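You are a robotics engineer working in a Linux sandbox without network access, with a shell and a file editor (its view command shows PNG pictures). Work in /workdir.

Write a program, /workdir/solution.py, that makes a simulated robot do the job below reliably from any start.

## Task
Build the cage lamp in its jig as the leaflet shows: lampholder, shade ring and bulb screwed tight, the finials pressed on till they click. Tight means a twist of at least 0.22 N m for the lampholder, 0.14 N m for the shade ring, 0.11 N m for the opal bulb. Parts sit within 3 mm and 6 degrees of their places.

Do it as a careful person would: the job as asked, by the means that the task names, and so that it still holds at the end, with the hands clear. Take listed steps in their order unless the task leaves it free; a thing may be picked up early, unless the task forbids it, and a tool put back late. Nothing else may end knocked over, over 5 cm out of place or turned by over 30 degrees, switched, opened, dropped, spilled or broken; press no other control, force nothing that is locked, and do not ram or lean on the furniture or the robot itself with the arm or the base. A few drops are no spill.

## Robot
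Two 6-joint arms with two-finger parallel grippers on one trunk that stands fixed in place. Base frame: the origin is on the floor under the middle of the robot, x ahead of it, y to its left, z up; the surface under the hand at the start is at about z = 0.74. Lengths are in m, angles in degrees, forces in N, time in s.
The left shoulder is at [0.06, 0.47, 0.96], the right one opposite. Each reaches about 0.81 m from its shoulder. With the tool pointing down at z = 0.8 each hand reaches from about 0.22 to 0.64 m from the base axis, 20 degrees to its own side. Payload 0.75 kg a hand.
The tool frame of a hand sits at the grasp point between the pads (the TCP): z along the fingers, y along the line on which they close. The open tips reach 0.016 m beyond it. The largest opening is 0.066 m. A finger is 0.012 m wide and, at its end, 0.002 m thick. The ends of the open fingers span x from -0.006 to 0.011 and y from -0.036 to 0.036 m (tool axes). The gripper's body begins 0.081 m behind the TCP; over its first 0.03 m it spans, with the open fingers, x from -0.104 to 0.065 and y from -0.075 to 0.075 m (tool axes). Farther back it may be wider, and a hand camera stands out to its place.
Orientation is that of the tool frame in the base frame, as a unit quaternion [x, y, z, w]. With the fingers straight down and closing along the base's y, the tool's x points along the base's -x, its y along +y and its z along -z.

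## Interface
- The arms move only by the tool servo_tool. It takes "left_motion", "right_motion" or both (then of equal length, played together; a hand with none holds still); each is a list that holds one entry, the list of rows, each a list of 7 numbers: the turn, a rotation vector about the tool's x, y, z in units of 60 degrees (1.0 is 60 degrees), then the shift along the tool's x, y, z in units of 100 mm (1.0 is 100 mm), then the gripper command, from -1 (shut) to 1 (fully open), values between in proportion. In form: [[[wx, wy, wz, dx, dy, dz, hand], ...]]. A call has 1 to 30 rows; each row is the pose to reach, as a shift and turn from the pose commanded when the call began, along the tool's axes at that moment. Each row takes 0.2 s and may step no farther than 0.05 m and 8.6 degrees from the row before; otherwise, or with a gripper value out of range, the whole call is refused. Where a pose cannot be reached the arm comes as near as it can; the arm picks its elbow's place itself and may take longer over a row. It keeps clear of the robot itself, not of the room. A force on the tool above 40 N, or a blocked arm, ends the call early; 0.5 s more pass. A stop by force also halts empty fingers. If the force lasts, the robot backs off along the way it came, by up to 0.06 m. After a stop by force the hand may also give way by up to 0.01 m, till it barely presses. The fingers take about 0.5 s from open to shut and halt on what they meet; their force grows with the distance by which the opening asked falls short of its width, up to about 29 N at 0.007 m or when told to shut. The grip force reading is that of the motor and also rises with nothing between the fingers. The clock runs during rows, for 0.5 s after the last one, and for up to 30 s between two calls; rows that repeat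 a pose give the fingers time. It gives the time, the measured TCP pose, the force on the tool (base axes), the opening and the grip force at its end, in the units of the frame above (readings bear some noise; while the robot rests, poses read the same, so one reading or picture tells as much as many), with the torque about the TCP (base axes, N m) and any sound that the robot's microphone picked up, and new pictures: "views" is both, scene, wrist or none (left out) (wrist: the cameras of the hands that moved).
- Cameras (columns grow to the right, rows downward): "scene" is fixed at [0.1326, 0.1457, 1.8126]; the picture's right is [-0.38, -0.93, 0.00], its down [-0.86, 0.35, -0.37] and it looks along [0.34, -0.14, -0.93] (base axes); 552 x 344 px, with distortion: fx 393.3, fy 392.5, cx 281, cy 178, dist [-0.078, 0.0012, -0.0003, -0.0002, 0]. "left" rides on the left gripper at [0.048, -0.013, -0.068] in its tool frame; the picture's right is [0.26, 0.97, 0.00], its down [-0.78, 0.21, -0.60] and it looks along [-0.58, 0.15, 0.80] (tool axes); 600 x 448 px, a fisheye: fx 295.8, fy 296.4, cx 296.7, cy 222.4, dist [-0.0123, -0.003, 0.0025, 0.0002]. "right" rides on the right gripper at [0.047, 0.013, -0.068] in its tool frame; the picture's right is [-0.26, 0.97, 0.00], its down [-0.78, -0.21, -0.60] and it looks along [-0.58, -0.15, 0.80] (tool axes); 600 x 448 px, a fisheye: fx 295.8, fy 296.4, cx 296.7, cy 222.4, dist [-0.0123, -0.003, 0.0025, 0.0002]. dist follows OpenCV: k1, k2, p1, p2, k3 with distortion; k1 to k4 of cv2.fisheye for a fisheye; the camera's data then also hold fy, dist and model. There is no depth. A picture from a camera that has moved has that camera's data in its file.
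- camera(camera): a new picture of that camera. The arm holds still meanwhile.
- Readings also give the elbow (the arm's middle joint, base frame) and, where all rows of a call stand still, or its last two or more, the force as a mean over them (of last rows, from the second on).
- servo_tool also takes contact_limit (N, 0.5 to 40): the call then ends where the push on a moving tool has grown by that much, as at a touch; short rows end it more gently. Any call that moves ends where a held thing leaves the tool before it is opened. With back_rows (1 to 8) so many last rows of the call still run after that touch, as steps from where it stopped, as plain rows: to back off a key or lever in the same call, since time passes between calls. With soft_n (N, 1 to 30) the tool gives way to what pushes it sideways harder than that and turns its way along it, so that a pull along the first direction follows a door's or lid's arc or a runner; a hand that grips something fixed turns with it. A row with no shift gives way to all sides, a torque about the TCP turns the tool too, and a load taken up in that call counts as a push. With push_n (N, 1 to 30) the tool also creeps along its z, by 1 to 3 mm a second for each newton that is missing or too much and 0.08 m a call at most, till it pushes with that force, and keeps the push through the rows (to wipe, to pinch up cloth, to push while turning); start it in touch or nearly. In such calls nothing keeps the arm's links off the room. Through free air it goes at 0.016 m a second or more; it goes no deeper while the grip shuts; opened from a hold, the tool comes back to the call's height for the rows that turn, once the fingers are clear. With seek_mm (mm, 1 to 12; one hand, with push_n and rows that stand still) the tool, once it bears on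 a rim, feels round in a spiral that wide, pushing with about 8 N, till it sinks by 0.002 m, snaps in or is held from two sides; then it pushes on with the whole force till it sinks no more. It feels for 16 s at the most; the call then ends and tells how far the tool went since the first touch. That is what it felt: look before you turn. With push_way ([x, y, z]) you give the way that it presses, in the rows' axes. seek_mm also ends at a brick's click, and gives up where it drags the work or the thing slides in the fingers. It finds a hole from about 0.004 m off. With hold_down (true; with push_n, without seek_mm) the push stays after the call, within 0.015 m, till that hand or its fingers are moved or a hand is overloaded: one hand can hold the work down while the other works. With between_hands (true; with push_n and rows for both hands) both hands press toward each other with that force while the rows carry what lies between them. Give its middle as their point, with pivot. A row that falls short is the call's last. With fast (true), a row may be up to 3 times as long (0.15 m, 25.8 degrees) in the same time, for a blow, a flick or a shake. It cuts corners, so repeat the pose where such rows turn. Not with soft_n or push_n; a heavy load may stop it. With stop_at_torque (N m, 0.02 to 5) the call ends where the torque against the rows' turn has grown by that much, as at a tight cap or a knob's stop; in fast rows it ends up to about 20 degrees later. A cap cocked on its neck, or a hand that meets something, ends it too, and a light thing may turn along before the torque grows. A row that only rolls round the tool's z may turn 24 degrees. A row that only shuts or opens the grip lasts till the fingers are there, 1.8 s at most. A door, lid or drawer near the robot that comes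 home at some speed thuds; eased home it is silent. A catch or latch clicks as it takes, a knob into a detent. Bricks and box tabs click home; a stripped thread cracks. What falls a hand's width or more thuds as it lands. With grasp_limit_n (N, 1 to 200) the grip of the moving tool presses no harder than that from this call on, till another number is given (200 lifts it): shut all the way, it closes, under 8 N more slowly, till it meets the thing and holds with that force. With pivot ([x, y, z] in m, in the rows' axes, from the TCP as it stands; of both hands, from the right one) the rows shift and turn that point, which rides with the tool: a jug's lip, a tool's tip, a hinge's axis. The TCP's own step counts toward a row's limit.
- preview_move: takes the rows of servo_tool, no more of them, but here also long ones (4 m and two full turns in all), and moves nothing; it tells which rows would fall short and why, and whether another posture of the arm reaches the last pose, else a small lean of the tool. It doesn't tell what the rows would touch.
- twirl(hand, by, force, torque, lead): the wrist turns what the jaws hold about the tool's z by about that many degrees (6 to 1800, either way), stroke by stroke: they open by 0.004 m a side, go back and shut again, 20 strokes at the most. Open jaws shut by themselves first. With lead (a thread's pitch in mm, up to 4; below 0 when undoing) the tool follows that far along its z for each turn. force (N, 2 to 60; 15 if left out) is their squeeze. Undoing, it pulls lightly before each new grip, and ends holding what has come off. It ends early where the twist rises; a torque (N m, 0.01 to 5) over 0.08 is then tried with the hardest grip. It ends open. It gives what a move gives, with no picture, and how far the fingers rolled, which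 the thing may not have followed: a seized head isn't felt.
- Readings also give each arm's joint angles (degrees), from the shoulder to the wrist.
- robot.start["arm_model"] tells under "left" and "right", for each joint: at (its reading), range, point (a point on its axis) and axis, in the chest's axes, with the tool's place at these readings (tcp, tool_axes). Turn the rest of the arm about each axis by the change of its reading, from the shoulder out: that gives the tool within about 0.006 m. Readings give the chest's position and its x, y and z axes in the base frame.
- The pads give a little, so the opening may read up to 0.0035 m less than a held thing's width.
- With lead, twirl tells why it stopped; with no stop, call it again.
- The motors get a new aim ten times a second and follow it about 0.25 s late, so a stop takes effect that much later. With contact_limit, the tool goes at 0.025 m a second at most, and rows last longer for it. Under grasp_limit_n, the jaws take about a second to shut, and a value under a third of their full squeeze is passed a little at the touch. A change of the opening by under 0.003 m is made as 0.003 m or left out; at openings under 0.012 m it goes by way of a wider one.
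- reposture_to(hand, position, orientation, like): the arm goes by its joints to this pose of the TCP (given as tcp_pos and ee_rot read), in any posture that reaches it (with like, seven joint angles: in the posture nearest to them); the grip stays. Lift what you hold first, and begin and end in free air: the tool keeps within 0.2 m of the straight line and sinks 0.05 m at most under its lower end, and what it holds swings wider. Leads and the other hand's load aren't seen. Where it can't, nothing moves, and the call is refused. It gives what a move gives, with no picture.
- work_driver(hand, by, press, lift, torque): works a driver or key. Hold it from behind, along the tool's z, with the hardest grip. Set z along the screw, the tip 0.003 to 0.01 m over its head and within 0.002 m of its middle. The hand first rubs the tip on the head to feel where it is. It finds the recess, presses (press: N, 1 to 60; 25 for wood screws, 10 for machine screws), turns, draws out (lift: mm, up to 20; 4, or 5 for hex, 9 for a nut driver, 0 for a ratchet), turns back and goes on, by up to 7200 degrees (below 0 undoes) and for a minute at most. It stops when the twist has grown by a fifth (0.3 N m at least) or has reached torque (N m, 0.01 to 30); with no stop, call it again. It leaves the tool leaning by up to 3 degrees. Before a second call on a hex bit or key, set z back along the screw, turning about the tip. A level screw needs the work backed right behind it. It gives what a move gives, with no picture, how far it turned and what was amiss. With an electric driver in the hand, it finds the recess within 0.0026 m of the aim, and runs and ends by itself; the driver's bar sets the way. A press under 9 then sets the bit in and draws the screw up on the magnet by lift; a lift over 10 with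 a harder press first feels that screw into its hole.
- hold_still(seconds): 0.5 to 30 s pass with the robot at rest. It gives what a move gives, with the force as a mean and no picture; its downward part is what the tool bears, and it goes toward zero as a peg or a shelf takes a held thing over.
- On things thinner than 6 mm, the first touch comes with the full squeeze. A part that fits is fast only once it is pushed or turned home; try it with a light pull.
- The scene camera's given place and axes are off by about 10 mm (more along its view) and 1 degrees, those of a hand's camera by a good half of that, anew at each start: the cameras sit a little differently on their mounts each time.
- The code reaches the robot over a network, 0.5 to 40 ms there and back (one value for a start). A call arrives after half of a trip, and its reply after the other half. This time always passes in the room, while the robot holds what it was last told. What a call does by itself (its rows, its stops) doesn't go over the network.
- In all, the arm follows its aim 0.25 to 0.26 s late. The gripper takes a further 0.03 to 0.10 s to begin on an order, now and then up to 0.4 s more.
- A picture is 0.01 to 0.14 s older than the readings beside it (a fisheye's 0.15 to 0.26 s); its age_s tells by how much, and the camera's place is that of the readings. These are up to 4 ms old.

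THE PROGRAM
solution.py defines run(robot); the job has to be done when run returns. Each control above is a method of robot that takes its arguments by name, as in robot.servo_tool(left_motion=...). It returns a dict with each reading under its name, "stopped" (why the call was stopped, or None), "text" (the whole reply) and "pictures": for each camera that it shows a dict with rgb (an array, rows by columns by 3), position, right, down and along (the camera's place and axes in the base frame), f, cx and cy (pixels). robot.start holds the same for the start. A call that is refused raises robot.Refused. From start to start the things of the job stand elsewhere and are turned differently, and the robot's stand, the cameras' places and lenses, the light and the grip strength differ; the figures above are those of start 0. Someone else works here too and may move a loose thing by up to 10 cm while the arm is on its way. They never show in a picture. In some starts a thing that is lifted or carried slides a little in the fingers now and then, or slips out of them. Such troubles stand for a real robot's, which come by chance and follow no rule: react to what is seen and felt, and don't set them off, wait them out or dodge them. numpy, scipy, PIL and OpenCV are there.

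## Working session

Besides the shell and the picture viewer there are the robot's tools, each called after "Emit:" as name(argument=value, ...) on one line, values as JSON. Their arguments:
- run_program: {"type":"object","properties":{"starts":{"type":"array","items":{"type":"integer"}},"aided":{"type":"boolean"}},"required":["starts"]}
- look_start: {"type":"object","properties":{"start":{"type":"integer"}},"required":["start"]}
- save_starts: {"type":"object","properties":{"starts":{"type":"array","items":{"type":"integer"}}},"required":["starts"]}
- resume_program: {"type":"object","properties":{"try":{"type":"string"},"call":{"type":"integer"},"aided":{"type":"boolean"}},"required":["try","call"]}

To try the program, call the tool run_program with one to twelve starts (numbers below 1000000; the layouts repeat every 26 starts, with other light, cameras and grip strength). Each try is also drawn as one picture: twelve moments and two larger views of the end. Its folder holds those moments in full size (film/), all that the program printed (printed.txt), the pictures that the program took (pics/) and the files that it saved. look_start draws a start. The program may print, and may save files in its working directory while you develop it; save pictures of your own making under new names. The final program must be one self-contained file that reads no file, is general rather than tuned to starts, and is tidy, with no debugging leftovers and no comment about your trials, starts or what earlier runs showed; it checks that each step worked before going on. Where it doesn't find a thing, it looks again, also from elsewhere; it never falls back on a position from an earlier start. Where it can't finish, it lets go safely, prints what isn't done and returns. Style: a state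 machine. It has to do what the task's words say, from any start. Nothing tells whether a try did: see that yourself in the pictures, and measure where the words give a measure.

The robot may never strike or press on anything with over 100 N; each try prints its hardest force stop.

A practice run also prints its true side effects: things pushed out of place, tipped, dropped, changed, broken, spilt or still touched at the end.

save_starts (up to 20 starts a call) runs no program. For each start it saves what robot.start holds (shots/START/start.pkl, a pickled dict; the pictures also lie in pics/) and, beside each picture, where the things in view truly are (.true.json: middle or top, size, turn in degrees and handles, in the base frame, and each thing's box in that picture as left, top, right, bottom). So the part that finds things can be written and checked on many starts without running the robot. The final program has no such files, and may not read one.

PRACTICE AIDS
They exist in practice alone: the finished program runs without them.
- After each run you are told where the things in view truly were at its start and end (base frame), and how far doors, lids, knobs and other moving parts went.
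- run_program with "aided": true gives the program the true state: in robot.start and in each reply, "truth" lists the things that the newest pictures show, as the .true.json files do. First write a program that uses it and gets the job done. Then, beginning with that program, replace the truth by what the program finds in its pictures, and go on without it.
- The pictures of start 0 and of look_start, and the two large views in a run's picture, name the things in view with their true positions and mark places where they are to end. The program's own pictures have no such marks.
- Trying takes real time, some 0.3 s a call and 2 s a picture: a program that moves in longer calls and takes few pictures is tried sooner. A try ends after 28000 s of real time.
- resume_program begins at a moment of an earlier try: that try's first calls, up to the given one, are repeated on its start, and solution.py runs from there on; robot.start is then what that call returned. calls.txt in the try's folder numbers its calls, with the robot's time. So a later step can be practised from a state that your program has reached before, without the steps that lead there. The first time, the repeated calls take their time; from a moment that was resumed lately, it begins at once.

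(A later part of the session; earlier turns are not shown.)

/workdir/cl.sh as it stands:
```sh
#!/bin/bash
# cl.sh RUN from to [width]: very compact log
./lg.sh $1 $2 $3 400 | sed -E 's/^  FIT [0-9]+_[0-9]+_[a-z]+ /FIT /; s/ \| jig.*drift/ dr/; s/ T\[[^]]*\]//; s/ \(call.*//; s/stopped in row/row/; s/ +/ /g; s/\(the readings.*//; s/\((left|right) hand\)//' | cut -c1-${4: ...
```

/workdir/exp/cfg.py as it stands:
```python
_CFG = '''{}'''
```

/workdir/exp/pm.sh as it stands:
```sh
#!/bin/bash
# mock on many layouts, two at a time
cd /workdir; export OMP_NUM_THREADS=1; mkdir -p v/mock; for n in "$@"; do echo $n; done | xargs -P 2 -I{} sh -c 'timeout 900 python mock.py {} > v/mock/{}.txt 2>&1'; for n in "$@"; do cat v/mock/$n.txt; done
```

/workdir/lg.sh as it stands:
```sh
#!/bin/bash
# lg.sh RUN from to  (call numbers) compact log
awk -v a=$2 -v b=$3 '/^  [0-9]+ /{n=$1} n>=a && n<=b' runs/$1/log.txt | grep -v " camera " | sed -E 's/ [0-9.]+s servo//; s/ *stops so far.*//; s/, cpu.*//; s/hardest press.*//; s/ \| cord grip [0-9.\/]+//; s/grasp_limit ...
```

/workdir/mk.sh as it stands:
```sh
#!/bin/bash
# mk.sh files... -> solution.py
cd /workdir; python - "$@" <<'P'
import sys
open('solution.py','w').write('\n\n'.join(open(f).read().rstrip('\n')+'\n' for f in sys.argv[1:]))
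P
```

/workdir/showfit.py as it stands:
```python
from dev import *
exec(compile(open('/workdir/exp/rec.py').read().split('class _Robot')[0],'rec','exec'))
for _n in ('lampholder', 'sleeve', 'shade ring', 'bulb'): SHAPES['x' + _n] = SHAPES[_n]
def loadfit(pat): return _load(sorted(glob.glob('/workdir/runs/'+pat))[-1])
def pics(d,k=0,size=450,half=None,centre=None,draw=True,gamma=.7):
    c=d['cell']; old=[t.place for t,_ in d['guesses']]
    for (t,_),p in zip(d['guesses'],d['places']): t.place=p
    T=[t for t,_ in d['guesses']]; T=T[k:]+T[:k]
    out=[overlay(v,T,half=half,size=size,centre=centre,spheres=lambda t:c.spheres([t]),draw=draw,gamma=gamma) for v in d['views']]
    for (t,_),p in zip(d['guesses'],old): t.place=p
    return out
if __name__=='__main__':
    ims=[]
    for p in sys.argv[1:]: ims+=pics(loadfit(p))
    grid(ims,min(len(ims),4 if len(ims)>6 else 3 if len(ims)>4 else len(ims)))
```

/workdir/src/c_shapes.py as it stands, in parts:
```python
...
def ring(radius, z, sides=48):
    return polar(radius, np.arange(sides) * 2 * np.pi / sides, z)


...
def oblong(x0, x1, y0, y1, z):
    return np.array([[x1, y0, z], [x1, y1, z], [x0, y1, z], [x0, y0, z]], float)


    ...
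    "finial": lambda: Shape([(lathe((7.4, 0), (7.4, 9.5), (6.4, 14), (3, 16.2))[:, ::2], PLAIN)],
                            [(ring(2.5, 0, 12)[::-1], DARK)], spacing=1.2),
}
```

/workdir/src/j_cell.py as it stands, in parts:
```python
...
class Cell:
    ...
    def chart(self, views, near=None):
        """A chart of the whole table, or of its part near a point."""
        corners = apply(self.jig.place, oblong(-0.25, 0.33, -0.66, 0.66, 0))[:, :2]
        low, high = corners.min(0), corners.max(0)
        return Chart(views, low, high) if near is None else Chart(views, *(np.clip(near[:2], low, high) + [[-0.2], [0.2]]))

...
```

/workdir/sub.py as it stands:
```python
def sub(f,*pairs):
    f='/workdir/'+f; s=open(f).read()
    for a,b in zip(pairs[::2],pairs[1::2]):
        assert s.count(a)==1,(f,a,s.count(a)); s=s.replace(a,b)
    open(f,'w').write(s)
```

View /workdir/v/a.png

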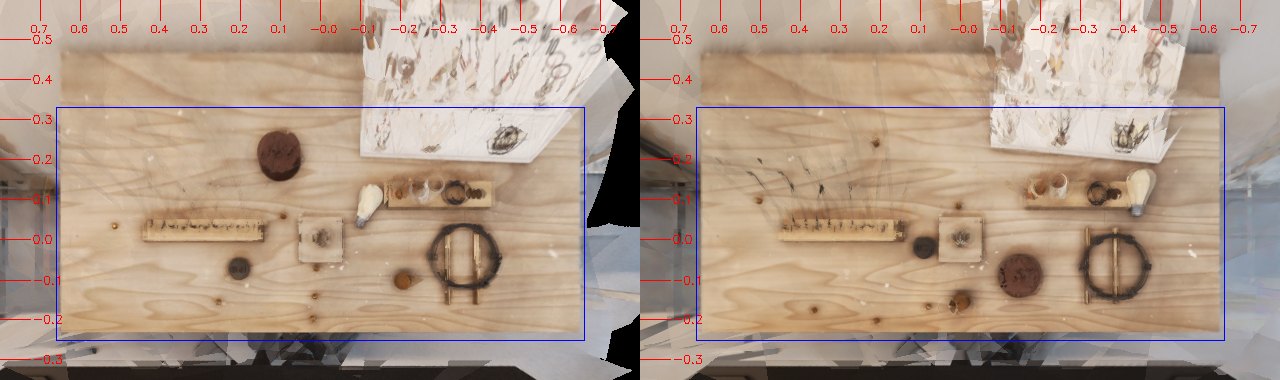

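```bash
cd /workdir; export OMP_NUM_THREADS=1; python - <<'E'
from sub import sub
sub('src/j_cell.py','oblong(-0.25, 0.33, -0.66, 0.66, 0)','oblong(-0.23, 0.33, -0.65, 0.65, 0)')
sub('src/c_shapes.py','ring(2.5, 0, 12)[::-1]','ring(3.5, 0, 12)[::-1]')
E
ls shots/*/found.pkl | wc -l; python exp/t_find.py 50 51 2>&1 | tail -5 | cut -c1-300; exp/pm.sh 8 24 | cut -c1-900
```

```text
24
Traceback (most recent call last):
  File "/workdir/exp/t_find.py", line 26, in <module>
    pickle.dump([(t.name,t.place) for t in c.things],open('shots/%d/found.pkl'%n,'wb'))
                                                     ~~~~^^^^^^^^^^^^^^^^^^^^^^^^^^^^^
FileNotFoundError: [Errno 2] No such file or directory: 'shots/50/found.pkl'
The lamp is built.
8 [0.42 0.04] cpu 84 sim 866 calls 301 pics 111  fini:l0.0(12>12)* [tidy 6s] cord:r1.2(24>24) coll:l1.4(12>12) hub:l0.7(30>30) lamp:r0.9(30>30) slee:r0.7(30>30) shad:r1.3(30>30) bulb:r2.0(34>48) rib:l3.0(49>52) rib:l1.8(37>40) rib:l1.4(45>44) rib:l2.0(37>40) rib:l0.9(45>44) [bring 4s] rib:l3.2(62>51)+r0.0(32>30) hoop:r1.4(24>24) fini:l0.2(24>23) fini:r1.2(40>40) fini:l0.3(24>23) fini:l1.5(36>35) fini:l1.3(40>40) fini:r1.6(24>24) [bring 5s]
   routes 89, 33s, slow: 3s/0.022/3/1.4 4s/0.022/3/1.4 3s/0.022/-1/0.0 3s/0.022/3/1.7 3s/0.022/3/1.6 2s/0.022/-1/0.0 3s/0.022/-1/0.0
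Traceback (most recent call last):
  File "/workdir/mock.py", line 68, in <module>
    for n in sys.argv[1:]: mock(int(n))
                           ~~~~^^^^^^^^
  File "/workdir/mock.py", line 48, in mock
    c.things=[Thing(a,b) for a,b in pickle.load(open('/workdir/shots/%d/found.pkl'%n,'rb'))]; c.floor=TABLE
                                                ~~~~^^^^^^^^^^^^^^^^^^^^^^^^^^^^^^^^^^^^^^
FileNotFoundError: [Errno 2] No such file or directory: '/workdir/shots/24/found.pkl'
```

```bash
cd /workdir; export OMP_NUM_THREADS=1; mkdir -p shots/50 shots/51; python exp/t_find.py 50 51 2>&1 | cut -c1-400; exp/pm.sh 50 51 | cut -c1-900
```

```text
50 30s 23 jig 0.84 0.30 0.27 0.24 0.22 | leaflet 0.89 0.84 | rib 0.85 0.84 0.85 0.81 0.82 0.84 | cord grip 0.51 | bulb 0.25 | hub 0.81 | hoop 0.20 0.18 | collar 0.84 0.21 0.21 | shade ring 0.90 0.34 0.26 | sleeve 0.75 0.39L 0.24L 0.18 0.16 0.18L | bulb 0.81L 0.32L 0.29L | lampholder 0.83 0.35L 0.33L 0.32L 0.26 0.25 | finial 0.86 0.81 0.80 0.79 0.78 0.70 0.75L 0.73L 0.73L 0.71L 0.69L 0.65L 0.17L 0.
    16 16 cord(-0,1,0) coll(-0,-0,0) hub(0,0,0) slee(-0,0,-0) rib(-1,-0,-1) rib(-1,-0,-1) rib(-1,-0,-1) rib(-1,-0,-1) rib(-1,-0,-1) rib(-0,-0,-1) hoop(0,-1,-2) lamp(-0,0,0) shad(0,-0,-0) bulb(1,0,-1) fini(-1,-0,0) fini(1,-1,0)
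51 29s 23 jig 0.81 0.29 0.24 0.24 0.24 | leaflet 0.89 0.89 | rib 0.87 0.86 0.84 0.86 0.85 0.85 | cord grip 0.62 | bulb 0.19 | hub 0.83 | hoop 0.67 0.15 0.14 | collar 0.88 0.25 0.14 | shade ring 0.90 0.42 0.24 | sleeve 0.69 0.39L 0.12 0.13L 0.12L 0.09 | bulb 0.78L 0.31L 0.20L | lampholder 0.86 0.40L 0.34L 0.28L 0.22 0.21 | finial 0.90 0.87 0.86 0.85 0.84 0.77 0.80L 0.78L 0.76L 0.73L 0.71L 0.69L 0.1
    16 16 cord(-1,0,0) coll(0,-0,0) hub(-0,-0,0) slee(0,0,-0) rib(-1,0,-1) rib(-1,0,-1) rib(-1,0,-1) rib(-1,0,-1) rib(-1,0,-1) rib(-1,0,-1) hoop(-0,-0,1) lamp(-0,-0,0) shad(0,0,-0) bulb(0,1,0) fini(1,0,0) fini(-0,-0,0)
The lamp is built.
50 [ 0.42 -0.05] cpu 81 sim 887 calls 322 pics 118  fini:r0.4(12>12)* [tidy 5s] fini:r0.0(12>12)* cord:r0.4(23>24) coll:r0.3(0>0) hub:r0.0(12>12) lamp:r0.0(12>12) slee:r0.8(24>24) shad:r0.2(12>12) bulb:r3.4(17>95) rib:l3.0(62>38)+r0.0(33>36) rib:l3.1(45>49)+r0.0(48>47) rib:l1.1(45>44) rib:l2.7(41>9)+r0.0(2>0) rib:l2.6(14>12) rib:l2.8(33>34)+r0.0(26>24) hoop:r1.5(5>0) fini:r0.9(30>28) fini:r0.9(30>29) fini:l0.2(24>24) fini:r1.7(24>23) [fetch 7s] fini:l0.3(24>24) fini:l1.2(36>36)
   routes 87, 28s, slow: 3s/0.022/3/1.3 3s/0.022/3/1.5 3s/0.022/-1/0.0 3s/0.022/-1/0.0 4s/0.022/3/1.3
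The lamp is built.
51 [0.47 0.  ] cpu 68 sim 804 calls 298 pics 115  fini:r3.6(30>30)* [tidy 4s] cord:r1.9(23>24) coll:l1.3(24>24) hub:r0.8(24>24) lamp:r0.8(36>36) slee:l0.8(24>24) shad:r1.7(24>24) bulb:r3.8(18>84) rib:l3.4(52>53) rib:l3.0(45>39)+r0.0(48>47) rib:l1.3(42>41) rib:l3.0(41>59)+r0.0(32>30) rib:l1.5(45>44) rib:l3.0(41>57)+r0.0(38>36) hoop:r1.5(24>24) fini:l1.0(40>40) fini:r1.2(40>40) fini:l0.2(24>24) fini:r0.1(24>24) fini:l0.5(30>30) fini:l0.9(40>39)
   routes 81, 21s, slow: 2s/0.022/3/1.2 2s/0.022/3/1.4 3s/0.022/3/1.3 2s/0.022/3/1.6
```

```bash
cd /workdir; grep -n "lost the rib" runs/019_start50/log.txt; ./cl.sh 019_start50 598 756 110 | cut -c1-600 | grep -B3 -A7 "lost the"
```

```text
1065:  SETBACK the left arm lost the rib
ALIGN rib FIT 2 rib 0.72/299 d[-0.0 0.1 0.1][0.0 0.1 0.3] dr [-0.5 0.7 -0.3 0.6 0.2 0.6] GAUGED seat[5.8 -0.4 28.7][-0.3 -0.5 -0.9] doubt [-0.33 -0.05] PROBE rib 702 r4 seat[-0.3 -0.4 28.8][-0.1 0.0 0.1] w4.0 F[6 4 0] 703 r8 seat[-0.4 0.2 16.0][0.2 -0.2 0.1] w4.0 F[1 0 -1] LOWER rib 704 r5 seat[0.4 -0.1 8.6][-0.0 -0.2 0.0] w4.0 F[2 2 0] 705 r6 seat[-1.2 0.1 0.1][0.0 -0.1 0.3] w4.0 F[-2 -2 -2] FIT 2 rib 0.70/273 d[0.4 -0.4 0.2][0.0 -0.2 -0.0] dr [0.3 0.3 0.8 -0.5 0.9 -0.6] GAUGED seat[-0.4 -0.1 0.4][-0.1 0.0 -0.1] doubt [-0.38 -0.04] RELEASE rib 708 r1 hold[1.3 -0.1 0.8][-0.1 1.2 0.2] w22.0 F[-
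PLAN rib left cost 2.7 lean 14>11
FETCH rib 712 r18 w22.0 F[1 1 -0] 713 l21 hold[35.3 -160.6 -263.5][13.2 -74.6 -23.1] w22.0 F[-9 12 -7] 714 l21 hold[-0.8 -0.3 -54.7][0.6 -0.7 0.0] w22.0 F[5 -2 0] FIT 1 rib 0.73/140 d[0.3 -0.3 0.5][-0.0 -0.1 0.1] drift [0.1 -0.0 0.5] GRASP rib 716 l12 hold[0.5 -1.4 -4.5][0.8 -0.4 -0.2] w22.0 F[6 -2 1] 717 l4 hold[0.2 -0.6 -1.0][0.2 0.1 -0.3] w22.0 F[-9 4 -2] 718 l1 hold[-0.8 -1.1 -1.1][0.3 -0.4 -0.3] w4.0 F[10 -5 4] 719 l7 seat[56.9 292.0 -22.8][-3.6 0.0 -149.5] w4.0 F[12 -5 2] BRING rib 720 l29 seat[24.7 312.4 16.4][-3.2 -1.0 -150.8] w0.0 F[4 -2 1] row 8 : the held thing left the tool; 721 15
SETBACK the left arm lost the rib
RECOVER rib 722 l1 hold[-0.3 -0.2 0.6][-0.1 -0.3 0.2] w22.0 F[6 -3 1] 723 l10 hold[-0.4 -0.9 -45.3][-0.3 0.3 0.4] w22.0 F[13 -5 4] SEARCH rib 724 l14 w66.0 F[-2 -0 -2] 726 l19 w66.0 F[3 -1 -2] 728 l23 w66.0 F[4 -2 1] TIDY CHOOSE
PLAN rib left cost 2.8 lean 14>11
FETCH rib 730 l28 hold[2.1 -1.0 -48.3][-0.1 0.6 0.4] w21.8 F[-10 4 -3] FIT 1 rib 0.75/157 d[0.2 0.1 0.5][-0.1 0.2 -0.4] drift [0.1 0.0 0.4] GRASP rib 732 l13 hold[1.3 -2.6 1.4][0.2 0.4 0.3] w21.8 F[11 -6 1] 733 l4 hold[1.8 -0.3 0.2][-0.0 0.2 0.1] w21.8 F[7 -4 0] 734 l4 hold[1.3 -0.3 1.8][-0.1 0.2 0.1] w21.8 F[-4 3 -2] 735 l4 hold[0.7 -0.4 0.9][-0.0 0.1 0.2] w21.8 F[6 -4 0] 736 l1 hold[0.4 -0.6 0.9][0.1 -0.1 0.2] w4.4 F[13 -7 3] 737 l7 seat[54.1 245.7 -22.9][-4.3 0.9 -150.4] w4.4 F[-2 0 -2] BRING rib 738 l27 seat[-98.4 59.3 53.2][-7.1 16.7 118.0] w4.4 F[-6 12 -4] 739 l27 seat[-3.0 2.3 27.1][0.6
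ALIGN rib 741 r18 w66.0 F[-0 0 1] FIT 2 rib 0.83/306 d[-0.1 2.1 -2.1][0.9 0.8 0.1] dr [-0.8 -0.2 -0.3 0.2 0.0 0.1] GAUGED seat[-3.5 3.5 25.6][1.3 1.5 0.2] doubt [0.27 0.34] 743 r27 w66.0 F[-0 0 0] FIT 3 rib 0.81/438 d[0.5 1.1 -0.7][0.3 -0.1 -0.1] dr [-0.7 0.3 -0.2 0.1 0.1 0.1 1.8 1.1 2.6] GAUGED seat[-3.5 3.0 26.1][1.2 1.6 0.0] doubt [0.28 0.29] PROBE rib 745 l6 seat[-2.7 -0.6 27.6][0.2 0.4 0.0] w4.4 F[3 -7 1] 746 l4 seat[-3.1 -0.3 28.2][-0.1 0.5 0.1] w4.4 F[2 -7 0] 747 l4 seat[-1.8 -1.0 29.7][-0.2 0.3 0.1] w4.4 F[6 -11 2] 748 l4 seat[-2.2 0.2 29.3][-0.0 0.4 0.1] w4.4 F[-1 3 -4] 749 l9 seat[-0
```

```bash
cd /workdir && ls && wc -l src/* && cat mkdev.sh && ls runs | tail -12
```

```text
__pycache__
ba.py
ba2.py
cal0.pkl
cfg.json
cl.sh
crop.py
dev.py
exp
free.pkl
geo.py
ins.py
kfit.py
lg.sh
m.pkl
mk.sh
mkdev.sh
mock.py
mont.py
pics
probe.pkl
rep.py
runs
shapes_try.py
shots
showfit.py
solution.py
src
src_019
src_ctx10a
src_ctx10b
src_ctx6
src_ctx8
src_ctx9
start0
sub.py
t.py
tab.py
tt.py
tune.py
v
x.pkl
x0.pkl
   163 src/a_head.py
   227 src/b_views.py
   168 src/c_shapes.py
   192 src/d_vision.py
   218 src/e_arm.py
   175 src/f_plan.py
    96 src/g_parts.py
   111 src/h_find.py
   348 src/i_carry.py
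   273 src/j_cell.py
   312 src/k_job.py
  2283 total
#!/bin/bash
# mkdev.sh 'cfg json' [extra files] -> solution.py with the recorder
cd /workdir; echo "_CFG = '''${1:-{\}}'''" > exp/cfg.py; shift; ./mk.sh src/[a-y]_*.py "$@" exp/cfg.py exp/rec.py; python -m py_compile solution.py
017_start0
017_start14
017_start15
017_start17
018_start35
018_start40
018_start46
018_start47
019_start42
019_start50
019_start51
019_start58
```

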